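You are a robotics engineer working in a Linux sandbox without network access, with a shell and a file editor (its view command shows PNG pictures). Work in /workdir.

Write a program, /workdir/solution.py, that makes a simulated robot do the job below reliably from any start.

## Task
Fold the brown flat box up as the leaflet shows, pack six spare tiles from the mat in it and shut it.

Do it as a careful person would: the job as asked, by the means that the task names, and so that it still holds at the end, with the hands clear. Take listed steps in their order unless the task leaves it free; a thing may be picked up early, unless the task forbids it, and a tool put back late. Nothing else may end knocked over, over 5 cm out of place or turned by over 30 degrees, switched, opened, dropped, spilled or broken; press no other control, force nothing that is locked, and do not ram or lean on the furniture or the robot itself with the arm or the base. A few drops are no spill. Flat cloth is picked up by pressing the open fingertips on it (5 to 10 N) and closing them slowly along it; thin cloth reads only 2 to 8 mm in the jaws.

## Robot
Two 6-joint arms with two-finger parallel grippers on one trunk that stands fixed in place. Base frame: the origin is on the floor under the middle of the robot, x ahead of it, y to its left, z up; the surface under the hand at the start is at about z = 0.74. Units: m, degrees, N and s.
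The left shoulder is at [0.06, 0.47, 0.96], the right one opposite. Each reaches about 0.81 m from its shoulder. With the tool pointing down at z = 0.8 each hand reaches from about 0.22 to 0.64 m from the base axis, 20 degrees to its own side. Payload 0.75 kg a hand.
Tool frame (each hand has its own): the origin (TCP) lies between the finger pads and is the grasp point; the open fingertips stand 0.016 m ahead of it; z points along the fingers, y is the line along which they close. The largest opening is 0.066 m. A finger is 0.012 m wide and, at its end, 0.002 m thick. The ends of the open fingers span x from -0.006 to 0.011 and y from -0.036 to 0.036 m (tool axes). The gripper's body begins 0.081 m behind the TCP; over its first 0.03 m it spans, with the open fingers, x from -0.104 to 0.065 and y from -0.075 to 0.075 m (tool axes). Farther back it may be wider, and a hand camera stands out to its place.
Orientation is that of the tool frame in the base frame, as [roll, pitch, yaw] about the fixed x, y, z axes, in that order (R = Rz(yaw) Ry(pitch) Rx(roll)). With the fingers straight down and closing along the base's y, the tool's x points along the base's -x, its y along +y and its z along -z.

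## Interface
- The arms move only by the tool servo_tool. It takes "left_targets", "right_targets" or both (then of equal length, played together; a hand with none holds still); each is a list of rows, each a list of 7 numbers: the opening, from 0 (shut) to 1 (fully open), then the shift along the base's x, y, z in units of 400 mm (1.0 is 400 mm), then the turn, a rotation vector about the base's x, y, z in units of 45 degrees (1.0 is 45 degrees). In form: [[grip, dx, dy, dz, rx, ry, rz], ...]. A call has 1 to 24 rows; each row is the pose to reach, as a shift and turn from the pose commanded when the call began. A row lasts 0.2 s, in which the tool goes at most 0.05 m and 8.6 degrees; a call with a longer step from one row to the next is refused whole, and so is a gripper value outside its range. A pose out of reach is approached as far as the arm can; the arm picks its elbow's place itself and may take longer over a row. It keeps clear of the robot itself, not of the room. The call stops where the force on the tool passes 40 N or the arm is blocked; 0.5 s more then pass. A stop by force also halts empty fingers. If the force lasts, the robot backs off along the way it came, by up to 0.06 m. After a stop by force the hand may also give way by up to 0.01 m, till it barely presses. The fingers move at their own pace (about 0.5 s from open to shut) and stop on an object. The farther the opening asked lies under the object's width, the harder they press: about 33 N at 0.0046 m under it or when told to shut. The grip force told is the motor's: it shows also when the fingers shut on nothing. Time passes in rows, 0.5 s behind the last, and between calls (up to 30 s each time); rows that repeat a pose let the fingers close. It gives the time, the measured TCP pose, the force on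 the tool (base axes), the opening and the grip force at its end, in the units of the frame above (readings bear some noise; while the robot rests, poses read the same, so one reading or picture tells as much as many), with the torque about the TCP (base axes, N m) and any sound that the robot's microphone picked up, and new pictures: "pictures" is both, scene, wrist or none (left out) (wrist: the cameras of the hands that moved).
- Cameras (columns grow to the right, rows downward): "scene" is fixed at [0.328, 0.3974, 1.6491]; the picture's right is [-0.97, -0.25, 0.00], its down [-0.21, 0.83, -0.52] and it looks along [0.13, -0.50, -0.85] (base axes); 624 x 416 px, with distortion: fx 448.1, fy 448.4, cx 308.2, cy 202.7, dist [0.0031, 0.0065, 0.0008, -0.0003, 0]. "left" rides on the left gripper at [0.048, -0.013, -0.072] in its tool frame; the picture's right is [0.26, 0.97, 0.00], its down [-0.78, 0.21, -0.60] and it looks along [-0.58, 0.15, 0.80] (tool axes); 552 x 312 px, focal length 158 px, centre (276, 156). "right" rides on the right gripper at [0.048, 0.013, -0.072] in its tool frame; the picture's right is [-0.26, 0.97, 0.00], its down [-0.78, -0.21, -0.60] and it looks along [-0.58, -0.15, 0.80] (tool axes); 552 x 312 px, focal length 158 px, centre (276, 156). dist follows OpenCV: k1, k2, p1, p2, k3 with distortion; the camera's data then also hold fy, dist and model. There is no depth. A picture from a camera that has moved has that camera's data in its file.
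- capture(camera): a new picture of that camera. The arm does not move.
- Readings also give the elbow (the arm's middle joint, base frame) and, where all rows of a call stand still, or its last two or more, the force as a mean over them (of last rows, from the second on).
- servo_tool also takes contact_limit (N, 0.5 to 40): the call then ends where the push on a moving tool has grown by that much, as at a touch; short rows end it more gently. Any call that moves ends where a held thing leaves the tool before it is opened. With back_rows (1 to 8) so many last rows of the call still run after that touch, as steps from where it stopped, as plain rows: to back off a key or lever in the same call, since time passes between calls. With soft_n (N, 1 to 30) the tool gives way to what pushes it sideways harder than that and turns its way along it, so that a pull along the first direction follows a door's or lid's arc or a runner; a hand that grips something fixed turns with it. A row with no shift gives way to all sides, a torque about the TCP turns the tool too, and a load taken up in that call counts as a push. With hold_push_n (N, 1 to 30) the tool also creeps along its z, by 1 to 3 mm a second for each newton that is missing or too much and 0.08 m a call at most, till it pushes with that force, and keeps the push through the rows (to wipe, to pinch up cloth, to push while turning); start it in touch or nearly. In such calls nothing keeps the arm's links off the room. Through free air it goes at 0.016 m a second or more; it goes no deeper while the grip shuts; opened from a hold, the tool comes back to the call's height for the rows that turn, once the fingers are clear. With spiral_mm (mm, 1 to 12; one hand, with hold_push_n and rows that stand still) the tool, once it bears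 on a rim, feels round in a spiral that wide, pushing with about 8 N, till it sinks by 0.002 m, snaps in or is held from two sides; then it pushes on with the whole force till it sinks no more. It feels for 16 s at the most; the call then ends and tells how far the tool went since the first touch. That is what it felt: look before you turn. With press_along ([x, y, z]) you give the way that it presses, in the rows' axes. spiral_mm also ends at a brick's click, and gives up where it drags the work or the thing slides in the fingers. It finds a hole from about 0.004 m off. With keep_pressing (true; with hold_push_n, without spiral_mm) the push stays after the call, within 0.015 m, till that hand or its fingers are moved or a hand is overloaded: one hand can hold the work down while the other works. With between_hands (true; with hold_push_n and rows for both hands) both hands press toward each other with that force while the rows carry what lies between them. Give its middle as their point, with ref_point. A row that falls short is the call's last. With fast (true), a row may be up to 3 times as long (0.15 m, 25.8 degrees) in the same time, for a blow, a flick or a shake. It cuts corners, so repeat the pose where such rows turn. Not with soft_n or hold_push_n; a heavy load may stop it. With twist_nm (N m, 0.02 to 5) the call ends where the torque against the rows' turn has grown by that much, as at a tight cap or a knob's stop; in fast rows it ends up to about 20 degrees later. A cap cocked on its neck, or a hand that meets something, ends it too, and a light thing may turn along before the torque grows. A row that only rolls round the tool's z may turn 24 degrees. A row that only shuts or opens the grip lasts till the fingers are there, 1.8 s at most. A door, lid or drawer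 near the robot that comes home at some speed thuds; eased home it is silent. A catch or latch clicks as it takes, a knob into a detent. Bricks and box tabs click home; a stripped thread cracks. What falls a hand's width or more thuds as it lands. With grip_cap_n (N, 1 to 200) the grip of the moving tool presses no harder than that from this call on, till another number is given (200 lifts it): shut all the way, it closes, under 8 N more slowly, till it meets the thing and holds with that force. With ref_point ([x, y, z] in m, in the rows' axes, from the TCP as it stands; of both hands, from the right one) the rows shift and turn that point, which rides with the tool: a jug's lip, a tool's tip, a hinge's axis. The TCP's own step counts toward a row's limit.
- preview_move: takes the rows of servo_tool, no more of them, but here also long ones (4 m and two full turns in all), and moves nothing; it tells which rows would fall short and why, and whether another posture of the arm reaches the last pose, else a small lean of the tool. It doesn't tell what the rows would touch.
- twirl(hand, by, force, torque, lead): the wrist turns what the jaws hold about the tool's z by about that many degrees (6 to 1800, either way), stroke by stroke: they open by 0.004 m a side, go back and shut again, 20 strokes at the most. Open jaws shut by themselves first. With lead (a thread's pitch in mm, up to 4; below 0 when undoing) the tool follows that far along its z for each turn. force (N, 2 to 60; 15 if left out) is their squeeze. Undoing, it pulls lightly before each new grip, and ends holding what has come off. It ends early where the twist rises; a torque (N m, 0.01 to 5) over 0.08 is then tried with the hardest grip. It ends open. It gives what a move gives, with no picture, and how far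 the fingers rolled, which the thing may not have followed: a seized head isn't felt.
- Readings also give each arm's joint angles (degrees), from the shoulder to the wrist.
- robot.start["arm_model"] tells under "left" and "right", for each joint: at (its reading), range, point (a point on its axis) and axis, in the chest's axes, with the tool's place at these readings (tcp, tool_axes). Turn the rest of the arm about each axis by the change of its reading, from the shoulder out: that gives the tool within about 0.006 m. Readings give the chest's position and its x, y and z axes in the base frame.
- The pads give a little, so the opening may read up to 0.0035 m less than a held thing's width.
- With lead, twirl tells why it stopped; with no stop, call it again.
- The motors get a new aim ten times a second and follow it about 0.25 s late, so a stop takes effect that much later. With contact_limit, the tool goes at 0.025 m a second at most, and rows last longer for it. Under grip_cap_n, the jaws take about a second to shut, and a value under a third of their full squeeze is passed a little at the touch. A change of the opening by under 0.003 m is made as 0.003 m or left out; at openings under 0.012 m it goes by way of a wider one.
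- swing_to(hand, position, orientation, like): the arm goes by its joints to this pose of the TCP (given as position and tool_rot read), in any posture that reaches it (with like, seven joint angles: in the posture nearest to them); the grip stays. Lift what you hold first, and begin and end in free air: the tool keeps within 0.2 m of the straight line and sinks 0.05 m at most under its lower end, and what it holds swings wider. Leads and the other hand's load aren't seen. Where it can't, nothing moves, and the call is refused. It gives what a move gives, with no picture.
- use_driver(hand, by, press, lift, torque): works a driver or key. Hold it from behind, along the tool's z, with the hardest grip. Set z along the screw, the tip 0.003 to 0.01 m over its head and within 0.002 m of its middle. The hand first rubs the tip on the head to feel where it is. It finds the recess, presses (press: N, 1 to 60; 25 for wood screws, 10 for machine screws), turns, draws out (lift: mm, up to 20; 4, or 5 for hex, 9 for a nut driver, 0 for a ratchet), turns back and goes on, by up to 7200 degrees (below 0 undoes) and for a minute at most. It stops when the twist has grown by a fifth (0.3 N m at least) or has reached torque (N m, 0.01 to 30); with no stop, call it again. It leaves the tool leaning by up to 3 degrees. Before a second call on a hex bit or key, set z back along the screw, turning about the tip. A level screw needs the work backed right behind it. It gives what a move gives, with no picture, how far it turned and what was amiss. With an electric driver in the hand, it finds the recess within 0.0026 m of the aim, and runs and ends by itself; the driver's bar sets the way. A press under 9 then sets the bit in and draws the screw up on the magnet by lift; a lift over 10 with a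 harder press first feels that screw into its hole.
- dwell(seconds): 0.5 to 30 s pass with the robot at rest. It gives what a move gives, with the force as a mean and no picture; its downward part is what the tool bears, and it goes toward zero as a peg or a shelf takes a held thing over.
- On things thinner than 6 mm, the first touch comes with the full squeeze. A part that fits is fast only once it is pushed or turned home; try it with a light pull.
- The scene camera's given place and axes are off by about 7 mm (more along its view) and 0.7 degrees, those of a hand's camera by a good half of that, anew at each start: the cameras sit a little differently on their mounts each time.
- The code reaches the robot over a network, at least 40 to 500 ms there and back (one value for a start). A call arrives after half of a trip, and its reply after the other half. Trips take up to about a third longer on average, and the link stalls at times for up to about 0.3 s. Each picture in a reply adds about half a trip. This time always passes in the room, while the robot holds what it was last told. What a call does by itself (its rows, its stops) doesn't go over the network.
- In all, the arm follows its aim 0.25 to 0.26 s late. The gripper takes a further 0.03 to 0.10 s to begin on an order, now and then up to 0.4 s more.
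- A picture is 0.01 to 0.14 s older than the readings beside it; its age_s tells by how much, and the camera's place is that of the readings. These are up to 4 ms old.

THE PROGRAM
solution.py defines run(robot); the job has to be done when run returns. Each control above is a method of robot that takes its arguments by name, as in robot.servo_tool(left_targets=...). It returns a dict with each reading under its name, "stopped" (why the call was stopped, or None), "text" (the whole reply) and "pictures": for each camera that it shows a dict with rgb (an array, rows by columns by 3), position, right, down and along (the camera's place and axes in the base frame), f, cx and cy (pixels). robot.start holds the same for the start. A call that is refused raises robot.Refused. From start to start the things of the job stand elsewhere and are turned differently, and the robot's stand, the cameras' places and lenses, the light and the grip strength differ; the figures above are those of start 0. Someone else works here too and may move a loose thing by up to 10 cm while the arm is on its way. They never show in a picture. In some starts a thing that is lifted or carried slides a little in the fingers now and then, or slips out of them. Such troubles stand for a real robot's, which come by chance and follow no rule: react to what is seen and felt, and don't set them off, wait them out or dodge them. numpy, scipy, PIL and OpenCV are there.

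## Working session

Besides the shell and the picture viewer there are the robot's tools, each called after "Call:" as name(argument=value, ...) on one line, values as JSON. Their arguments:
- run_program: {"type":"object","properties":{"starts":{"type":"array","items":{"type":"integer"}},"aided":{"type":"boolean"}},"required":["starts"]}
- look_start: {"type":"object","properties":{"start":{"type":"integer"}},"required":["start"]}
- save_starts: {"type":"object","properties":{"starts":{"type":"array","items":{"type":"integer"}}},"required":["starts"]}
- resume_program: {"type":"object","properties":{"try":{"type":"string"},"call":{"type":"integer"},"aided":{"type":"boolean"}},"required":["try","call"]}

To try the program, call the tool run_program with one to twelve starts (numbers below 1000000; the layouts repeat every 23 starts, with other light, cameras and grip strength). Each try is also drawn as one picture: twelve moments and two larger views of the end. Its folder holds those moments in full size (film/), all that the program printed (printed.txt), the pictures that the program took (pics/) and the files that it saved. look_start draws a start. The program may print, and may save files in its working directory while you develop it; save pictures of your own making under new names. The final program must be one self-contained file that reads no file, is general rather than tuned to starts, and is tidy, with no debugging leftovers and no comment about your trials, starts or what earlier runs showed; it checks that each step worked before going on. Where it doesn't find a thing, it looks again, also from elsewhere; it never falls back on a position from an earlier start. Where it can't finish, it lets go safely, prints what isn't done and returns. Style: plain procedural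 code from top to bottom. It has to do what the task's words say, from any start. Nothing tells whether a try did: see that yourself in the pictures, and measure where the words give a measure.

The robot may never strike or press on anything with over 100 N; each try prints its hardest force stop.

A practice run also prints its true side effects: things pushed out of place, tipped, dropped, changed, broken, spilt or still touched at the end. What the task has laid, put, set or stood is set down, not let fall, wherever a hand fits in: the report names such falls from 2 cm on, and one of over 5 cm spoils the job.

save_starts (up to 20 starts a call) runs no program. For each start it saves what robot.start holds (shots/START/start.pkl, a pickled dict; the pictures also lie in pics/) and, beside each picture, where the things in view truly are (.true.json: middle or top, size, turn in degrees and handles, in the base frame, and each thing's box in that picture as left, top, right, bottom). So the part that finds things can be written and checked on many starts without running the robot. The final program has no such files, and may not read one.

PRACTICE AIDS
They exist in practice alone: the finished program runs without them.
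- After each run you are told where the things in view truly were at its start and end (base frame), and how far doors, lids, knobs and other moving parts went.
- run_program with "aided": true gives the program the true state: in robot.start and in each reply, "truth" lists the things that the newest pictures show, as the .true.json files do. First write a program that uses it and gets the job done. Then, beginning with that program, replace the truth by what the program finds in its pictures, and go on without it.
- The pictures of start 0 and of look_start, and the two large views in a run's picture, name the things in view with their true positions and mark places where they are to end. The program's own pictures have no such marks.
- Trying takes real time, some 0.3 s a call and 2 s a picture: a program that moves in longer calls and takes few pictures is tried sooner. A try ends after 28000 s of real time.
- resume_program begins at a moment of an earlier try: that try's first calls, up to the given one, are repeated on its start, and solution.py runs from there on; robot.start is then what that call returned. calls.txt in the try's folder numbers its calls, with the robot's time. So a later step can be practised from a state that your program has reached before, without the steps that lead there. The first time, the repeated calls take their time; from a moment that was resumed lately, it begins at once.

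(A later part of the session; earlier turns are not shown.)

```bash
cd /workdir && sed -n 1,330p src/c_job.py
```

```text
# ---------------------------------------------------------------- poses and looks
CAMERA_SIDE = (1, -1)
HOOK = ('rim', 'inner')
WORK = (412, -210, 207)
FRONT_WORK = (388, -205, 210)
ROLL_WORK = (384, -202, 203)


def tool_pose(point, z, y, at=TIP):
    z = unit(z)
    y = unit(np.asarray(y, float) - z * (z @ y))
    R = np.c_[np.cross(y, z), y, z]
    return frame(np.asarray(point, float) - R @ at, R)


def hinge_frame(rig, name):
    """Origin on the middle of the hinge, x along the flap as it lies flat, z up from the panel that carries it."""
    parent, at, axis, _ = PANELS[name]
    out = np.array([-axis[1], axis[0], 0.0])
    return box_pose(rig) @ panel_frames(fold_angles(rig))[parent] @ frame([*at, 0], np.c_[out, np.cross([0, 0, 1], out), [0, 0, 1]])


def across(x, z, axis, flip, gap=0, y=0, skew=0):
    """A hand that closes across a hinge, in the hinge's frame: inner fingertip at x, y, z; at axis 90 upright, over 90 leaning inward."""
    a = np.radians(axis)
    closing = flip * np.array([-np.sin(a), 0, np.cos(a)])
    return tool_pose([x, y, z], turn(closing * flip * skew) @ [-np.cos(a), 0, -np.sin(a)], closing, TIP + [0, flip * gap / 2, 0])


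def fingertip(rig, hand, side=0):
    return apply(true_pose(rig, hand), TIP + [0, side * rig.arms[hand].gap / 2, 0])


def angle_of(rig, name):
    return rig.state[SLOT[name]]


def set_after(angle):
    """Where a crease comes to rest after it has been bent this far."""
    return 0.585 * max(0, angle - 11.6)


def inspect(rig, hand, shift=3, twist=1.5, guesses=({},), least=0.5, tested=(), **folds):
    """Looks at the box, which may have moved by about this much, with a hand's camera."""
    for name, spread in folds.items():
        doubt(rig, name, spread)
    for scale in (1, 3):
        doubt(rig, 'box', [scale * shift, scale * shift, 0, 0, 0, scale * twist])
        trials = best_of(rig, guesses, {hand: look(rig, hand)}, least, tested)
        if trials:
            return trials
    raise Unfinished('the box was lost from sight')


def shared(hinges, angle):
    return {name: angle / len(hinges) for name in hinges}


def bend_of(rig, hinges):
    return sum(angle_of(rig, name) for name in hinges)


def vantage(rig, hand, hinges, angles, tried):
    """A pose near the hand's present one from which its camera tells best at which of these angles a flap stands."""
    arm, now = rig.arms[hand], aimed_pose(rig, hand)
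    picture, clear = arm.view
    shapes = [[panel_frames({**fold_angles(rig), **shared(hinges, angle + more)}) for more in (0, 6)] for angle in angles]
    places = [(frames, *piece_places(frames), piece_places(further)[0]) for frames, further in shapes]

    def worth(T):
        view, values = np.linalg.inv(T @ rig.mounts[hand]) @ box_pose(rig), []
        eye, pixels = np.linalg.inv(view)[:3, 3], lambda points: np.clip(project(picture, apply(view, points)), -99, 999)
        for frames, middle, way, up, further in places:
            at = pixels(middle)
            seen = sample(clear, at) * ~hidden(middle, eye, frames)
            along, shift = pixels(middle + way) - at, pixels(further) - at
            apart = np.abs(along[:, 0] * shift[:, 1] - along[:, 1] * shift[:, 0]) / (np.linalg.norm(along, axis=1) + 1e-9)
            slant = ((eye - middle) * up).sum(1) / np.linalg.norm(eye - middle, axis=1)
            values.append((seen * np.minimum(apart, 2.5) * np.where(slant < -0.15, 1.5, np.where(slant < 0.15, 0.6, 1))).sum() + 0.1 * min(seen.sum(), 90))
        return min(values) + np.mean(values)

    steps, low = range(-105, 106, 35), TABLE + 68 - apply(now, TIP)[2]
    for T in sorted((moved(now, [x, y, low + z]) for x in steps for y in steps for z in (0, 40)), key=worth, reverse=True):
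        q, miss = inverse(arm, T, arm.aim)
        if miss < 1 and all(np.linalg.norm(T[:3, 3] - U[:3, 3]) > 60 for U in tried) and crowding(rig, hand, [q], FULL_GAP) < 30 and strain(arm, [T], q) < 0.6:
            return T
    return now


def measure(rig, hand, hinges, angles, likely, **folds):
    """Finds near which of these angles a flap stands, looking from other places till one angle stands out.
    An angle under the likely one needs more evidence."""
    guesses = [{name: (part, 5) for name, part in shared(hinges, angle).items()} for angle in angles]
    grid, tried = np.arange(-3.0, max(angles) + 20), []
    votes = -np.clip((likely - grid) / 4, 0, 7)
    for _ in range(3):
        tried.append(vantage(rig, hand, hinges, angles, tried))
        travel(rig, hand, tried[-1], FULL_GAP)
        trials = inspect(rig, hand, 4, 2.5, guesses, tested=hinges, **folds)
        merits = np.array([merit - ((grid - sum(state[SLOT[name]] for name in hinges)) / 4) ** 2 for merit, state, _ in trials])
        votes = votes + np.maximum(merits.max(0), max(merit for merit, *_ in trials) - 5)
        best = votes.argmax()
        _, rig.state, rig.cov = trials[merits[:, best].argmax()]
        if votes[best] - votes[np.abs(grid - grid[best]) > 12].max() > 4:
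            break
    if abs(bend_of(rig, hinges) - grid[best]) > 6:
        for name, part in shared(hinges, grid[best]).items():
            believe(rig, name, part, 4)
    note(rig, hand, 'measured %s %.0f (%d looks)' % (hinges[0], bend_of(rig, hinges), len(tried)))  #dev
    return bend_of(rig, hinges)


def park(rig, hand):
    travel(rig, hand, frame([370, 260, 1000] if hand == 'left' else [300, -400, 950], DOWN), FULL_GAP)


def find_box(rig, reach, twist):
    """Searches this far around where the box was, and this far turned: with the scene camera, then from above with a hand's."""
    middle, yaws = rig.state[SLOT['box'][:2]].copy(), rig.state[SLOT['box'][5]] + np.arange(-twist, twist, 3.0)
    scene = look(rig, 'scene')
    spots = likely_spots(rig, 'scene', scene, middle, reach, yaws) + [rig.state[SLOT['box']][[0, 1, 5]]]
    for x, y in (spots[0][:2], (420, -100), (420, -280), (340, -180)):
        travel(rig, 'right', frame([np.clip(x, 320, 450), np.clip(y, -330, -90), 960], DOWN), FULL_GAP)
        above = look(rig, 'right')
        guesses = [{'box': ([x, y, TABLE, 0, 0, yaw], [14, 14, 0.3, 0.03, 0.03, 2.5]), **shape}
                   for x, y, yaw in spots + likely_spots(rig, 'right', above, middle, reach, yaws) for shape in rig.shapes]
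        if best_of(rig, guesses, {'right': above, 'scene': scene}):
            return inspect(rig, 'right')
    raise Unfinished('the box is not in sight')


def place(rig, hand, T, gap=None):
    go(rig, hand, T, gap)
    settle(rig, hand, T)


def insist(rig, goals, extra, within=2.5, rounds=6):
    """Against a light load: commands the hands beyond their goals, each (pose, opening), till the fingertips are there."""
    for _ in range(rounds):
        glide(rig, {hand: [(moved(T, extra[hand]), gap)] for hand, (T, gap) in goals.items()}, pace=(5, 4))
        misses = {hand: apply(T, TIP) - fingertip(rig, hand) for hand, (T, _) in goals.items()}
        print('   miss', {k: v@box_pose(rig)[:3,:3] for k,v in misses.items()}, {k: v@box_pose(rig)[:3,:3] for k,v in extra.items()})  #dev
        if max(np.linalg.norm(miss) for miss in misses.values()) < within:
            return
        for hand, miss in misses.items():
            extra[hand] = np.clip(extra[hand] + miss, -22, 22)


def lead(rig, hand, keys, extra=(0, 0, 0)):
    """Takes the fingertips through keys against a light load. Returns how far the command lies beyond them."""
    extra = {hand: np.array(extra, float)}
    for key in keys:
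        insist(rig, {hand: key}, extra, 3.2, 3)
        look2(rig, ['right']); note(rig, hand, 'lean')  #dev
    return extra[hand]


def easiest(rig, hand, options, path):
    return min(options, key=lambda option: max(0.3, strain(rig.arms[hand], path(option))))


# ---------------------------------------------------------------- sliding the box
def carry_along(rig, before, after):
    """The box has gone along with a hand."""
    B = after @ np.linalg.inv(before) @ box_pose(rig)
    slot = SLOT['box']
    rig.state[slot[:2]] = B[:2, 3]
    rig.state[slot[5]] += rotvec(after[:3, :3] @ before[:3, :3].T)[2]


def flat_pose(spot):
    return frame([spot[0], spot[1], TABLE], turn([0, 0, spot[2]]))


def way_to(rig, goal):
    now = rig.state[SLOT['box']][[0, 1, 5]]
    way = np.array(goal, float) - now
    way[2] = (way[2] + 180) % 360 - 180
    return now, way


def clear_of_mat(rig, spot):
    """This spot for the box, shifted to the right as far as the front flap needs while it lies flat."""
    if bend_of(rig, HOOK) > 15 or unsure(rig, 'front'):
        return spot
    picture, xs, ys = look(rig, 'scene'), np.arange(240, 600, 4.0), np.arange(-100, 60, 4.0)
    top = from_above(rig, 'scene', picture, redness(picture), xs, ys, MAT_TOP)
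    mat = np.argwhere(cv2.erode((top[..., 0] * top[..., 1] < -0.13).astype(np.uint8), np.ones((2, 2)))) * 4 + (xs[0], ys[0])
    shift = next((shift for shift in range(0, 48, 4) if (np.linalg.norm(mat - spot[:2] + (0, shift), axis=1) < 205).sum() < 3), 48)
    print('shift', shift)  #dev
    return spot[0], spot[1] - shift, *spot[2:]


def drag_box(rig, goal):
    """Presses two fingertips on the base and drags the blank, unturned, till its middle is at goal."""
    for _ in range(4):
        now, way = way_to(rig, [*goal, 0])
        if np.linalg.norm(way[:2]) < 45:
            return
        grip = easiest(rig, 'right', [tool_pose([0, 0, THICK], [0, 0, -1], turn([0, 0, a]) @ [1, 0, 0]) for a in range(0, 360, 90)],
                       lambda G: [box_pose(rig) @ G, moved(box_pose(rig) @ G, [*way[:2], 0])])
        travel(rig, 'right', moved(box_pose(rig) @ grip, [0, 0, 70]), 66)
        inspect(rig, 'right')
        start, push = box_pose(rig) @ grip, {'right': ([0, 0, -10], TIP)}
        place(rig, 'right', moved(start, [0, 0, 6]))
        go(rig, 'right', start, push=push, rest=1)
        before, end = true_pose(rig, 'right'), moved(start, [*way_to(rig, [*goal, 0])[1][:2], 0])
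        go(rig, 'right', end, pace=(10, 4), push=push)
        carry_along(rig, before, true_pose(rig, 'right'))
        go(rig, 'right', moved(end, [0, 0, 70]))
        inspect(rig, 'right', 3 + 0.05 * np.linalg.norm(way[:2]), 3)
        note(rig, 'right', 'dragged')  #dev
    raise Unfinished('the blank would not slide to its place')


def turning_spot(rig):
    """Where the blank can be turned to its working pose without its lid sweeping into things."""
    _, y, yaw = rig.state[SLOT['box']][[0, 1, 5]]
    return clear_of_mat(rig, (340, np.clip(y, -270, -200)) if yaw % 360 > 240 else WORK[:2])


def move_box(rig, goal, side='sideR'):
    """Pinches a raised side and slides the box to goal: x, y and yaw."""
    goal = clear_of_mat(rig, goal)
    for slack in (1, 1, 1.5, 2.5):
        now, way = way_to(rig, goal)
        if np.linalg.norm(way[:2]) < 10 * slack and abs(way[2]) < 4 * slack:
            return
        via = [(*spot, yaw) for spot in [turning_spot(rig)] for yaw in (now[2], 235)] if now[2] % 360 > 240 else []
        spots = [now + way_to(rig, spot)[1] for spot in (*via, goal)]
        grip = easiest(rig, 'right', [tool_pose([*PANELS[side][1], 25 if rig.packed else 15], [0, 0, -1], [flip, 0, 0]) for flip in CAMERA_SIDE],
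                       lambda G: [flat_pose(spot) @ G for spot in (now, *spots)])
        travel(rig, 'right', moved(box_pose(rig) @ grip, [0, 0, 55]), 62)
        inspect(rig, 'right')
        place(rig, 'right', box_pose(rig) @ grip)
        glide(rig, {'right': [(box_pose(rig) @ grip, gap) for gap in (45, 30, 15, 0)]}, rest=2, grip_cap_n=20)
        before, spots = true_pose(rig, 'right'), [way_to(rig, goal)[0]] + spots
        path = [a + (b - a) * part for a, b in zip(spots, spots[1:]) for part in np.linspace(0, 1, 2 + int(abs(b[2] - a[2]) / 15))[1:]]
        glide(rig, {'right': [(flat_pose(spot) @ grip, 0) for spot in path]}, pace=(10, 4))
        carry_along(rig, before, true_pose(rig, 'right'))
        end = flat_pose(path[-1]) @ grip
        glide(rig, {'right': [(end, 20), (end, 40), (end, 62), (end, 62), (moved(end, [0, 0, 55]), 62)]})
        inspect(rig, 'right', 5, 4, **{side: 1 if bend_of(rig, HOOK) < 165 else 0})
        note(rig, 'right', 'moved')  #dev
    raise Unfinished('the box would not slide to its place')


# ---------------------------------------------------------------- holding the box
def hold_down(rig, hand, spot, lean):
    """Presses the shut fingertips on the flat card at spot, the hand leaning toward the lid by so many degrees."""
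    along = turn([-lean, 0, 0]) @ [0, 0, -1]
    grip = easiest(rig, hand, [tool_pose([*spot, THICK], along, closing) for closing in ([1, 0, 0], [-1, 0, 0], [0, 1, 0], [0, -1, 0])],
                   lambda G: [box_pose(rig) @ G])
    travel(rig, hand, moved(box_pose(rig) @ grip, [0, 0, 65]), FULL_GAP)
    inspect(rig, hand)
    go(rig, hand, aimed_pose(rig, hand), 0, rest=2, grip_cap_n=20)
    place(rig, hand, moved(box_pose(rig) @ grip, [0, 0, 6]))
    go(rig, hand, box_pose(rig) @ grip, push={hand: ([0, 0, -10], TIP)}, rest=1)


def let_go(rig, hand, gap=None, rise=70):
    if gap is not None:
        go(rig, hand, aimed_pose(rig, hand), gap, rest=3)
    go(rig, hand, moved(aimed_pose(rig, hand), [0, 0, rise]))


# ---------------------------------------------------------------- creases
STEEP = 134


def lever(rig, tool, keys, pace=(5, 3), **options):
    """With the right hand's inner fingertip pressing inside the hinge, goes through keys of (axis, expected gap, opening asked)."""
    arm, (flip, skew) = rig.arms['right'], tool.stance
    poses = [(tool.hinge @ across(-tool.inset, 1.5, axis, flip, gap, skew=skew * max(0, axis - 95) / 37), asked) for axis, gap, asked in keys]
    glide(rig, {'right': poses}, pace=pace, rest=1, push={'right': (tool.hinge[:3, :3] @ tool.push, TIP + [0, flip * arm.gap / 2, 0])}, **options)
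    felt = arm.force @ tool.hinge[:3, :3]
    tool.push = tool.push + 0.6 * (felt - np.clip(felt, [-8, -8, tool.press - 3], [13, 8, tool.press + 3]))


def jaw_gap(inset, length, axis, angle):
    """The opening at which the jaws hold a flap at this angle."""
    a, b = np.radians(axis), np.radians(angle)
    return np.where(b < a, inset * np.sin(a) + length * np.sin(np.minimum(a - b, np.pi / 2)) + 2, inset * np.sin(b) / np.cos(b - a))


def take_edge(rig, tool, axis, span):
    tool.push, tool.press, wide = np.array([0, 0, -10.0]), 18, min(FULL_GAP, span + 12)
    lever(rig, tool, [(axis, wide, wide)], grip_cap_n=9)
    lever(rig, tool, [(axis, span, span - 3), (axis, span, span - 9)])
    note(rig, 'right', 'shut')  #dev


def leave_edge(rig, tool, axis):
    tool.push = np.array([0, 0, -1.0])
    lever(rig, tool, [(axis, rig.arms['right'].gap, rig.arms['right'].grip), (axis - 4, FULL_GAP, FULL_GAP)], (6, 4))
    go(rig, 'right', tool.hinge @ across(-tool.inset, 7, 92, tool.stance[0], FULL_GAP))


def level_axis(span):
    """The lean at which one fingertip is on the card and the other just touches the table."""
    return 89.6 - np.degrees(THICK / span)


def break_crease(rig, tool, axis, clamp):
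    """Keeps the edge clamped and tips it up, a little at a time, past the point where the crease gives. Returns the lean reached."""
    arm, tool.press = rig.arms['right'], 26
    tool.push += [0, 0, -6]
    lever(rig, tool, [(axis + 1, arm.gap, arm.gap - 3)])
    asked = arm.gap - clamp / 2.4 - 1.5
    for axis in axis + 1 + 4 * np.arange(1, 6):
        lever(rig, tool, [(axis - 4, arm.gap, asked), (axis, arm.gap, asked)], grip_cap_n=clamp)
        note(rig, 'right', 'tipped')  #dev
    return axis


def fold_over(rig, tool, axis, least):
    """Leans the hand and shuts the jaws step by step on the edge, down to this opening. Returns the lean reached."""
    arm, tool.press = rig.arms['right'], 24
    for _ in range(12):
        axis, gap = min(STEEP, axis + 9), arm.gap
        asked = max(least, gap - 11) if axis == STEEP else min(gap - 6, max(least, gap - 11))
        lever(rig, tool, [(axis, max(0, gap - 3), asked)], grip_cap_n=9)
        note(rig, 'right', 'lean')  #dev
        if arm.gap < 2 or (axis == STEEP and gap - arm.gap < 2):
            break
    return axis
```

```bash
cd /workdir && sed -n 330,600p src/c_job.py
```

```text
def lever_path(hinge, stance):
    return [hinge @ across(-20, 0, axis, stance[0], 40, skew=stance[1] * (axis - 95) / 37) for axis in (90, STEEP)]


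def lever_stance(rig, name):
    return easiest(rig, 'right', [(flip, skew) for skew in (0, 20, -20) for flip in CAMERA_SIDE], lambda s: lever_path(hinge_frame(rig, name), s))


def crease_flap(rig, hinges, length, wanted, slack, clamp=14):
    """With one fingertip inside a hinge and the other at the flap's edge, levers the flap up, stroke by stroke,
    till the jaws can shut on it and fold it so far over that it comes to rest at the wanted angle."""
    name, stance, aim = hinges[0], lever_stance(rig, hinges[0]), wanted
    pose = lambda inset, z, axis=90: hinge_frame(rig, name) @ across(-inset, z, axis, stance[0], FULL_GAP)
    angles = range(0, wanted + 26, 11)
    travel(rig, 'right', pose(12, 70), FULL_GAP)
    inspect(rig, 'right')
    angle = bend_of(rig, hinges) and measure(rig, 'right', hinges, angles, bend_of(rig, hinges) - 6)
    for _ in range(8):
        if angle > wanted - slack:
            return
        reach = aim / 0.585 + 11.6 * len(hinges)
        last_inset = max(24, (length * np.sin(np.radians(reach - STEEP)) + 3) / np.sin(np.radians(STEEP)))
        inset = min(last_inset, FULL_GAP - 5 - length * np.cos(np.radians(angle)))
        axis = level_axis(inset + length) if angle < 8 else 89
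        go(rig, 'right', pose(inset, 55, axis), FULL_GAP)
        place(rig, 'right', pose(inset, 20, axis))
        inspect(rig, 'right', 1, 0.5)
        place(rig, 'right', pose(inset, 7, axis))
        tool = SimpleNamespace(hinge=hinge_frame(rig, name), stance=stance, inset=inset)
        believe(rig, name, max(angle_of(rig, name), 10), UNKNOWN)
        try:
            take_edge(rig, tool, axis, inset + length * np.cos(np.radians(angle)))
            if angle < 14:
                axis = break_crease(rig, tool, axis, clamp)
            leave_edge(rig, tool, fold_over(rig, tool, axis, float(jaw_gap(inset, length, STEEP, reach)) - 3 if reach < STEEP else 0))
        except Unfinished:
            print('   STOPPED', rig.robot.n)  #dev
            go(rig, 'right', moved(true_pose(rig, 'right'), [0, 0, 8]), min(FULL_GAP, rig.arms['right'].gap + 12), rest=2)
            go(rig, 'right', pose(inset, 12), FULL_GAP, pace=(6, 4))
        go(rig, 'right', pose(inset, 55))
        angle = measure(rig, 'right', hinges, angles, min(angle + 14, wanted - 8))
        if angle < 8:
            clamp += 2
        if inset == last_inset and angle > min(60, wanted - 14):
            aim += 0.6 * (wanted - angle)
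    raise Unfinished('the %s would not take a crease' % name)


def at_ear(name, roll, z, flip):
    sx, sy = (1 if name[-1] == 'R' else -1), (1 if name[0] == 'b' else -1)
    return frame([sx * 101.5, sy * 70.7, z], turn([0, 0, sx * sy * roll])) @ tool_pose([0, sy * 39, 0], [0, 0, -1], [flip, 0, 0])


def crease_ear(rig, name):
    """Pinches an ear from above near its end and rolls it in so far that it comes to rest square to its side."""
    pose, top = lambda roll, z, flip: box_pose(rig) @ at_ear(name, roll, z, flip), 163
    look_again = lambda likely: measure(rig, 'right', [name], range(0, 90, 14), likely, **{PANELS[name][0]: 2})
    if unsure(rig, name):
        travel(rig, 'right', pose(45, 75, 1), FULL_GAP)
        look_again(0)
    for _ in range(3):
        if angle_of(rig, name) > 78:
            return
        flip = easiest(rig, 'right', CAMERA_SIDE, lambda f: [pose(roll, 25, f) for roll in np.linspace(0, top, 5)])
        start = max(0, angle_of(rig, name))
        travel(rig, 'right', pose(start, 70, flip), 50)
        inspect(rig, 'right')
        place(rig, 'right', pose(start, 25, flip))
        believe(rig, name, 84, UNKNOWN)
        glide(rig, {'right': [(pose(start, 25, flip), gap) for gap in (30, 15, 0)]}, rest=2, grip_cap_n=25)
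        note(rig, 'right', 'pinched')  #dev
        glide(rig, {'right': [(pose(roll, 25, flip), 0) for roll in np.linspace(start, top, 12)[1:]]}, pace=(10, 7), rest=1)
        note(rig, 'right', 'rolled')  #dev
        held = pinching(rig, 'right')
        glide(rig, {'right': [(pose(roll, 25, flip), gap) for roll, gap in ((145, 0), (125, 0), (105, 0), (88, 0), (88, 25), (88, 50))]}, pace=(10, 7), rest=1)
        go(rig, 'right', pose(88, 75, flip))
        look_again(80 if held else start)
    raise Unfinished('an ear would not take a crease')


def crease_ears(rig, side, x):
    """The left hand holds the blank down while the right creases the two ears of a side."""
    park(rig, 'right')
    hold_down(rig, 'left', (x, -148), -38)
    for name in ('bear' + side, 'fear' + side):
        crease_ear(rig, name)
    let_go(rig, 'left')
    park(rig, 'left')


# ---------------------------------------------------------------- the front wall
def polar(radius, angle, centre=(0, 0)):
    return centre[0] + radius * np.cos(np.radians(angle)), centre[1] + radius * np.sin(np.radians(angle))


# Strokes of the left hand: keys of (x, z, axis, opening) for the lower fingertip in the hinge's frame.
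REACH_UNDER = [(101, 7, 56, 66), (82, 8, 56, 66), (62, 13, 55, 66), (56, 18, 54, 50)]
LIFT = [(*polar(20, axis, polar(43, front)), axis, 0) for front, axis in ((0, 54), (16, 57), (32, 61), (48, 65), (62, 68))]
ROLL = [(100, 18, 56, 35), (74, 12, 55, 35), (54, 23, 54, 35), (37, 29, 54, 35), (23, 30, 54, 40), (13, 28, 54, 40), (8, 22, 54, 40), (6, 19, 54, 40)]
HOLDING_SPOT = (20, -10)
UNROLLED = dict(front=(45, UNKNOWN), rim=(58, 8), inner=(10, 8), fearL=(82, 2), fearR=(82, 2), sideL=(80, 3), sideR=(80, 3))
LAID_OVER = [dict(front=(front, 4), rim=(88, 3), inner=(98 - front, 3)) for front in (64, 74, 84)]
ROLLED = dict(front=(89, 1), rim=(80, 4), inner=(100, 4), fearL=(90, 0.01), fearR=(90, 0.01), sideL=(89, 0.01), sideR=(89, 0.01))


def front_stroke(rig, keys, y):
    hinge = hinge_frame(rig, 'front')
    pose = lambda key, skew: hinge @ across(*key[:3], -1, -key[3], y=y, skew=skew)
    skew = easiest(rig, 'left', (0, 12, -12), lambda skew: [pose(key, skew) for key in (ROLL[0], ROLL[-1], LIFT[0], LIFT[-1])])
    return [(pose(key, skew), key[3]) for key in keys]


def pinching(rig, hand):
    return 1.2 < rig.arms[hand].gap < 6


def lift_front(rig):
    """While the right hand holds the base, the left pinches the raised inner wall and lifts the front wall by it."""
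    stroke = lambda *keys: front_stroke(rig, keys, 0)
    hold_down(rig, 'right', HOLDING_SPOT, 31)
    travel(rig, 'left', *stroke((95, 55, 58, 66))[0])
    inspect(rig, 'left')
    place(rig, 'left', *stroke(REACH_UNDER[0])[0])
    extra = lead(rig, 'left', stroke(*REACH_UNDER[1:]))
    glide(rig, {'left': [(moved(T, extra), gap) for T, gap in stroke((*LIFT[0][:3], 25), LIFT[0])]}, rest=4, grip_cap_n=15)
    look2(rig, ['right']); note(rig, 'left', 'pinched')  #dev
    if rig.arms['left'].gap > 1.2:
        believe(rig, 'front', 30, UNKNOWN)
        lead(rig, 'left', stroke(*LIFT[1:]), extra)
        look2(rig, ['right']); note(rig, 'left', 'lifted')  #dev
    lifted = pinching(rig, 'left')
    glide(rig, {'left': stroke(*[(*LIFT[2][:3], gap) for gap in (0, 20, 40, 40)], (85, 95, 61, 40))[0 if lifted else 2:]}, pace=(10, 4))
    park(rig, 'left')
    let_go(rig, 'right')
    look2(rig, ['right']); note(rig, 'left', 'let go')  #dev
    return lifted


def raise_front(rig):
    for count in range(4):
        move_box(rig, FRONT_WORK)
        if not unsure(rig, 'front'):
            crease_flap(rig, HOOK, 47.8, 38 + 8 * count, 16)
            move_box(rig, FRONT_WORK)
        if lift_front(rig):
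            return
    raise Unfinished('the front wall would not rise')


def curl_hook(rig):
    """Pinches the inner wall and the rim down to their root, and curls them inward."""
    flip, skew = lever_stance(rig, 'front')
    pose = lambda front, axis, gap, out=0: (hinge_frame(rig, 'front') @ across(*polar(out, axis, polar(40, front)), axis, flip, skew=skew * max(0, axis - 95) / 37), gap)
    for axis in (75, 85, 70):
        travel(rig, 'right', *pose(23, axis, FULL_GAP, 72))
        inspect(rig, 'right')
        place(rig, 'right', *pose(23, axis, 56))
        glide(rig, {'right': [pose(23, axis, gap) for gap in (40, 25, 10, 0)]}, rest=4, grip_cap_n=28)
        look2(rig, ['right']); note(rig, 'right', 'deep')  #dev
        held = rig.arms['right'].gap > 1.2
        if held:
            glide(rig, {'right': [pose(*key, 0) for key in np.linspace((23, axis), (27, STEEP), 5)[1:]]}, pace=(6, 4), push={'right': ([0, 0, -7], TIP)}, rest=2)
            look2(rig, ['right']); note(rig, 'right', 'curled')  #dev
            held, axis = pinching(rig, 'right'), 110
            glide(rig, {'right': [pose(35, 122, 0), pose(40, axis, 0)]}, pace=(10, 4))
        glide(rig, {'right': [pose(40, axis, gap, out) for gap, out in ((20, 0), (40, 0), (40, 62))]}, pace=(10, 4))
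        look2(rig, ['right']); note(rig, 'right', 'released')  #dev
        if held:
            return believe(rig, 'rim', 58, 8)
    raise Unfinished('the rim would not take a crease')


def assume(rig, shape):
    for name, belief in shape.items():
        believe(rig, name, *belief)


def roll_hook(rig, short):
    """While the right hand holds the base, the left pushes the front wall up, lays the inner wall on the ears and keeps it there.
    A first stroke softens the crease, so that the second does not drag the ears inward."""
    stroke = lambda *keys: front_stroke(rig, [(max(x, ROLL[-1][0] + short), *rest) for x, *rest in keys], -50)
    hold_down(rig, 'right', HOLDING_SPOT, 31)
    travel(rig, 'left', *stroke((115, 55, 58, 66))[0])
    inspect(rig, 'left')
    place(rig, 'left', *stroke(ROLL[0])[0])
    lead(rig, 'left', stroke(*ROLL[1:-1]))
    glide(rig, {'left': stroke(*ROLL[-2:1:-1])}, pace=(8, 4))
    extra = lead(rig, 'left', stroke(*ROLL[3:]))
    glide(rig, {'left': [(moved(T, extra), gap) for T, gap in stroke(*[(*ROLL[-1][:3], gap) for gap in (30, 20)])]}, rest=3, grip_cap_n=10)
    look2(rig, ['right', 'left']); note(rig, 'left', 'gripping')  #dev
    assume(rig, dict(LAID_OVER[-1], sideL=(91, 0.01), sideR=(91, 0.01), fearL=(100, UNKNOWN), fearR=(100, UNKNOWN)))
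    let_go(rig, 'right')


def squeeze_wall(rig, shapes=({},)):
    """The right hand comes down astride the front wall and squeezes the inner wall to it. Returns whether that lies close."""
    arm = rig.arms['right']
    pose = lambda y, z, gap, lean=0: (box_pose(rig) @ tool_pose([55, y, z], turn([lean, 8, 0]) @ [0, 0, -1], [0, 1, 0], TIP - [0, gap / 2, 0]), gap)
    travel(rig, 'right', *pose(-95, 75, FULL_GAP))
    inspect(rig, 'right', 4, 2, shapes)
    outer, down = max(-46, apply(panel_frames(fold_angles(rig))['inner'], [0, -165, 0])[1]) - 60, {'right': ([0, 0, -2], TIP)}
    place(rig, 'right', *pose(outer, 56, 55))
    for y, z, gap in ((outer, 35, 55), (outer / 2 - 42, 26, 47), (-84, 16, 37), (-83, 4, 35)):
        go(rig, 'right', *pose(y, z, gap), pace=(6, 4), push=down, grip_cap_n=200)
        look2(rig, ['right']); note(rig, 'right', 'down')  #dev
        astride = fingertip(rig, 'right')[2] < TABLE + z + 10
        if not astride or arm.force[2] > 20:
            break
    astride = astride and z < 10
    if astride:
        glide(rig, {'right': [pose(-78, 4, gap) for gap in (28, 22, 16, 8, 0)]}, push=down, rest=3)
    look2(rig, ['right']); note(rig, 'right', 'squeezed')  #dev
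    go(rig, 'left', aimed_pose(rig, 'left'), 50, rest=2)
    go(rig, 'left', aimed_pose(rig, 'left') @ frame([0, 0, -70]))
    for _ in range(6):
        if astride and arm.gap > 9.5:
            glide(rig, {'right': [pose(-78, 4, 0, lean) for lean in (-8, -8, -8, 12, 12, 12, 0)]}, push=down, rest=2)
            look2(rig, ['right']); note(rig, 'right', 'rocked')  #dev
    close = astride and 5 < arm.gap <= 11
    let_go(rig, 'right', min(FULL_GAP, arm.gap + 24))
    park(rig, 'left')
    return close


def fold_front(rig):
    for short in (1, 4, 7, 2, 10):
        assume(rig, UNROLLED)
        move_box(rig, ROLL_WORK)
        roll_hook(rig, short)
        rolled = squeeze_wall(rig, LAID_OVER)
        assume(rig, ROLLED if rolled else UNROLLED)
        doubt(rig, 'box', [8, 8, 0, 0, 0, 3])
        if rolled:
            return
    raise Unfinished('the inner wall would not roll over')


def seat_tabs(rig):
    """Presses on the rim till the inner wall's tabs click into their slots."""
    pose = lambda z, flip: box_pose(rig) @ tool_pose([0, -69.5, z], [0, 0, -1], [flip, 0, 0])
    flip = easiest(rig, 'right', CAMERA_SIDE, lambda f: [pose(50, f)])
    for force in (16, 20, 24):
        travel(rig, 'right', pose(85, flip), FULL_GAP)
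        inspect(rig, 'right', 5, 3)
        note(rig, 'right', 'above rim')  #dev
        place(rig, 'right', pose(54, flip))
        go(rig, 'right', pose(46, flip), push={'right': ([0, 0, -force], TIP)}, rest=3)
        note(rig, 'right', 'pressed')  #dev
        go(rig, 'right', pose(85, flip))
        note(rig, 'right', 'let go')  #dev
        if rig.clicks >= 2:
            return assume(rig, dict(front=(89.5, 0.01), rim=(87, 0.01), inner=(93, 0.01)))
        squeeze_wall(rig)
    raise Unfinished('the tabs would not click into their slots')
```

```bash
cd /workdir && cat src/d_tiles.py
```

```text
# ---------------------------------------------------------------- tiles
TILE = (45.0, 18.0)
MAT_TOP = 8.0
# A tile that stands on edge or leans looks about this narrow from above, and is gripped as if it lay this high.
NARROW, UPSET = 25.0, 19.0
# Places in the box: x, y, and whether the fingers close along the box's x there.
SLOTS = [(54, 40, 1), (-54, 40, 1), (0, 42, 0), (58, -18, 0), (0, -18, 0), (-58, -18, 0)]
LOOKOUTS = [('left', 320, 10), ('left', 370, 260), ('left', 500, 190), ('left', 400, 40), ('left', 290, 180), ('right', 400, -120), ('right', 520, -260), ('right', 290, -240)]


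def tile_kernel(width, yaw, step):
    axis = np.arange(-int(40 / step), int(40 / step) + 1) * step
    X, Y = np.meshgrid(axis, axis, indexing='ij')
    c, s = np.cos(np.radians(yaw)), np.sin(np.radians(yaw))
    out = np.maximum(np.abs(c * X + s * Y) - width / 2, np.abs(c * Y - s * X) - TILE[0] / 2)
    inside, ring = np.clip(-out / 2, 0, 1) * (0.3 + np.exp(out / 5)), np.clip(out / 2, 0, 1) * np.clip((6 - out) / 2, 0, 1)
    return (inside / inside.sum() - 0.6 * ring / ring.sum()).astype(np.float32)


def find_tiles(rig, camera, picture, middle, reach, step=1.5):
    """The tiles in a square of the table, as (x, y, yaw, height of what they lie on or UPSET)."""
    image, eye, found = redness(picture), camera_pose(rig, camera)[:3, 3], []
    xs, ys = (c + np.arange(-reach - 40, reach + 40, step) for c in middle[:2])
    for level in (MAT_TOP, THICK / 2):
        top, foot = (from_above(rig, camera, picture, image, xs, ys, level + z) for z in (TILE[1], 0))
        red = [np.where(v[..., 1] > 0.5, np.clip((v[..., 0] - 0.08) / 0.2, 0, 1), 0.4) for v in (top, foot)]
        solid = np.minimum(*red).astype(np.float32)
        green = cv2.blur((foot[..., 0] * foot[..., 1] < -0.13).astype(np.float32), (int(80 / step),) * 2)
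        yaws = np.arange(0, 90, 5.0)
        flat = np.array([cv2.filter2D(solid, -1, tile_kernel(TILE[0], yaw, step)) for yaw in yaws])
        upset = np.array([0.9 * cv2.filter2D(solid, -1, tile_kernel(NARROW, 2 * yaw, step)) for yaw in yaws])
        best = cv2.GaussianBlur(np.maximum(flat, upset).max(0), (0, 0), 0.7)
        while best.max() > 0.5:
            i, j = np.unravel_index(best.argmax(), best.shape)
            best[np.hypot(*np.meshgrid(xs - xs[i], ys - ys[j], indexing='ij')) < 41] = 0
            scores, share, height = (flat, 4, level) if flat[:, i, j].max() > upset[:, i, j].max() else (upset, 2, UPSET)
            yaw = np.degrees(np.angle(np.exp(20 * scores[:, i, j] + 4j * np.radians(yaws)).sum())) / share
            if (green[i, j] > 0.12) == (level == MAT_TOP) and all(np.hypot(xs[i] - t[0], ys[j] - t[1]) > 30 for t in found):
                nearer = (height == UPSET) * (eye[:2] - (xs[i], ys[j])) * 13 / (eye[2] - TABLE - 32)
                found.append(np.array([*(xs[i], ys[j]) + nearer, yaw, height]))
                DEBUG.append((round(float(flat[:, i, j].max()), 2), round(float(upset[:, i, j].max()), 2)))  #dev
    return found


def tile_frame(tile, quarter=0):
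    return frame([tile[0], tile[1], TABLE + tile[3]], turn([0, 0, tile[2] + 90 * quarter]))


def slot_place(rig, slot):
    return np.array([*apply(box_pose(rig), [*slot[:2], 0])[:2], rig.state[SLOT['box'][5]], THICK])


def in_slot(rig, tile, slot):
    """Whether a tile lies flat and square in this place, or is near a place that was filled before."""
    x, y, yaw, _ = tile - slot_place(rig, slot)
    return np.hypot(x, y) < 22 if slot in rig.packed else np.hypot(x, y) < 12 and abs((yaw + 45) % 90 - 45) < 15 and tile[3] != UPSET


def nearest_tile(rig, hand, spot, reach):
    """Looks with the hand's camera for the loose tile nearest to a spot."""
    rig.tiles = [t for t in find_tiles(rig, hand, look(rig, hand), spot, reach, 1 if reach < 150 else 2) if t[0] < LEAFLET_X and t[1] > -480]
    loose = [t for t in rig.tiles if not any(in_slot(rig, t, slot) for slot in rig.packed)]
    return min(loose, key=lambda t: np.hypot(*(t[:2] - spot[:2])), default=None)


def look_out(rig, hand, x, y):
    park(rig, HANDS[hand == 'left'])
    travel(rig, hand, frame([x, y, 1000], DOWN), FULL_GAP)


def search_tile(rig):
    for hand, x, y in LOOKOUTS:
        look_out(rig, hand, x, y)
        tile = nearest_tile(rig, hand, rig.ferry, 440)
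        if tile is not None:
            return tile
    raise Unfinished('only %d tiles are in the box, and no other is in sight' % len(rig.packed))


def ferry_spot(rig):
    """A bare spot of the table in front of the box that both hands reach."""
    look_out(rig, *LOOKOUTS[0])
    picture, xs, ys = look(rig, 'left'), np.arange(240, 480, 4.0), np.arange(-200, 100, 4.0)
    top = from_above(rig, 'left', picture, redness(picture), xs, ys, 0)
    room = 4 * np.minimum(cv2.distanceTransform((np.abs(top[..., 0] * top[..., 1]) < 0.15).astype(np.uint8), cv2.DIST_L2, 5), 99)
    X, Y = np.meshgrid(xs, ys, indexing='ij')
    ahead = -74 - apply(np.linalg.inv(box_pose(rig)), np.dstack([X, Y, X]))[..., 1]
    best = np.argmax(np.minimum(np.minimum(room, ahead - 15), 55) - 0.1 * np.hypot(X - 360, Y + 40))
    return np.array([X.flat[best], Y.flat[best], rig.state[SLOT['box'][5]], 0])


def finger_room(rig, tile, quarter):
    """How far from other tiles and from the box's walls the fingers stay beside a tile, up to what is plenty."""
    tips = apply(tile_frame(tile, quarter), [(x, y, 0) for x in (-7, 7) for y in (-26, 26)])
    rooms = [np.abs(apply(np.linalg.inv(tile_frame(other)), tips)[:, :2]).max(1).min() - TILE[0] / 2
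             for other in rig.tiles if np.hypot(*(other - tile)[:2]) > 30]
    walls = np.abs((np.abs(apply(np.linalg.inv(box_pose(rig)), tips)[:, :2]) - (101, 71)).max(1)).min() - 12
    return min(14, walls, *rooms)


def in_box(rig, tile):
    return apply(np.linalg.inv(box_pose(rig)), [*tile[:2], TABLE])[:2]


def inside(rig, tile):
    return (np.abs(in_box(rig, tile)) < (101, 70)).all()


def off_walls(rig, tile):
    """The spot nearest to a tile at which a finger clears the front wall and the sides."""
    x, y = in_box(rig, tile)
    if inside(rig, tile):
        x, y = np.clip(x, -85, 85), max(y, -49)
    elif abs(x) < 101 and y < 0:
        y = min(y, -90)
    elif abs(y) < 74:
        x = np.sign(x) * max(abs(x), 118)
    return np.r_[apply(box_pose(rig), [x, y, 0])[:2], tile[2:]]


def tile_grip(spot, quarter, pitch, z):
    return moved(tile_frame(spot, quarter) @ tool_pose([0, 0, 6], turn([0, pitch, 0]) @ [0, 0, -1], [0, 1, 0]), [0, 0, z])


def plan_carry(rig, hand, tile, goal, quarters):
    """The hand's poses on the tile and at the goal. An upset tile is taken by its length and tipped over on the bare spot."""
    rooms, tip = {a: finger_room(rig, tile, a) for a in range(4)}, 0
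    if tile[3] == UPSET:
        tile, goal, rooms, quarters, tip = off_walls(rig, tile), np.r_[rig.ferry[:3], UPSET], {0: 9, 2: 9}, range(4), -34
    for pitch in (0, 14, -14, 28, -28):
        plans = [(tile_grip(tile, a, pitch, 0), tile_grip(goal, b, pitch + tip, 0)) for a in rooms for b in quarters if rooms[a] > max(rooms.values()) - 4]
        path = lambda plan: [moved(T, [0, 0, 60]) for T in plan]
        plan = easiest(rig, hand, [plan for plan in plans if np.linalg.norm(difference(*plan)[3:]) < 150], path)
        if strain(rig.arms[hand], path(plan)) < 0.6:
            break
    return *plan, np.clip(52 + max(rooms.values()), 54, FULL_GAP)


def carry_tile(rig, hand, tile, goal, quarters):
    """Takes a tile and sets it down at goal, turned by one of these quarter turns. Returns whether it got there."""
    arm, above = rig.arms[hand], lambda T, z: moved(T, [0, 0, z])
    pick = plan_carry(rig, hand, tile, goal, quarters)[0]
    for _ in range(4):
        travel(rig, hand, above(pick, 60), FULL_GAP)
        seen = nearest_tile(rig, hand, tile, 130)
        if seen is None:
            return False
        period = 180 if seen[3] == UPSET else 90
        seen[2] = tile[2] + (seen[2] - tile[2] + period / 2) % period - period / 2
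        tile, before = seen, pick
        pick, lay, gap = plan_carry(rig, hand, tile, goal, quarters)
        if np.linalg.norm(difference(pick, before)) < 25:
            break
    place(rig, hand, above(pick, 25), gap)
    go(rig, hand, pick, pace=(8, 4))
    go(rig, hand, aimed_pose(rig, hand), 0, rest=4, grip_cap_n=25)
    note(rig, hand, 'gripped'); print('   tile', tile)  #dev
    held = abs(arm.gap - TILE[0]) < 5
    if held:
        rig.carrying, height = True, 55 if hand == 'right' else 36
        SABOTAGE(rig, hand, pick, lay)  #dev
        glide(rig, {hand: [(above(T, height), 0) for T in (pick, lay)]}, pace=(15, 6))
        place(rig, hand, above(lay, 24))
        rig.carrying = False
        go(rig, hand, above(lay, -2), pace=(7, 4), rest=1)
        note(rig, hand, 'lowered')  #dev
    go(rig, hand, aimed_pose(rig, hand), TILE[0] + 7, rest=3)
    go(rig, hand, above(aimed_pose(rig, hand), 70), pace=(10, 4))
    return held and tile[3] != UPSET


def check_tiles(rig):
    """Looks into the box from above and notes which of its places hold a tile. Returns a tile that lies elsewhere in it."""
    x, y = box_pose(rig)[:2, 3]
    travel(rig, 'right', frame([x - 30, y - 10, 930], DOWN), FULL_GAP)
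    inspect(rig, 'right')
    rig.tiles = find_tiles(rig, 'right', look(rig, 'right'), (x, y), 110, 1)
    rig.packed = [slot for slot in SLOTS if any(in_slot(rig, tile, slot) for tile in rig.tiles)]
    tilenote(rig)  #dev
    return next((tile for tile in rig.tiles if inside(rig, tile) and not any(in_slot(rig, tile, slot) for slot in rig.packed)), None)


def pack_tiles(rig):
    """The left hand brings each tile from the mat to where the right hand reaches it; the right hand lays it in the box."""
    move_box(rig, (390, -215, 214))
    stray = check_tiles(rig)
    for _ in range(20):
        if len(rig.packed) == len(SLOTS):
            return
        slot = next(slot for slot in SLOTS if slot not in rig.packed)
        rig.ferry = ferry_spot(rig)
        print('ferry', rig.ferry)  #dev
        tile = search_tile(rig) if stray is None else stray
        if np.hypot(*(tile[:2] - rig.arms['right'].points[1][:2])) > 570:
            park(rig, 'right')
            if not carry_tile(rig, 'left', tile, rig.ferry, (1, 3)):
                continue
            tile = rig.ferry
        park(rig, 'left')
        carry_tile(rig, 'right', tile, slot_place(rig, slot), (slot[2], slot[2] + 2))
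        stray = check_tiles(rig)
    raise Unfinished('only %d tiles are in the box' % len(rig.packed))
```

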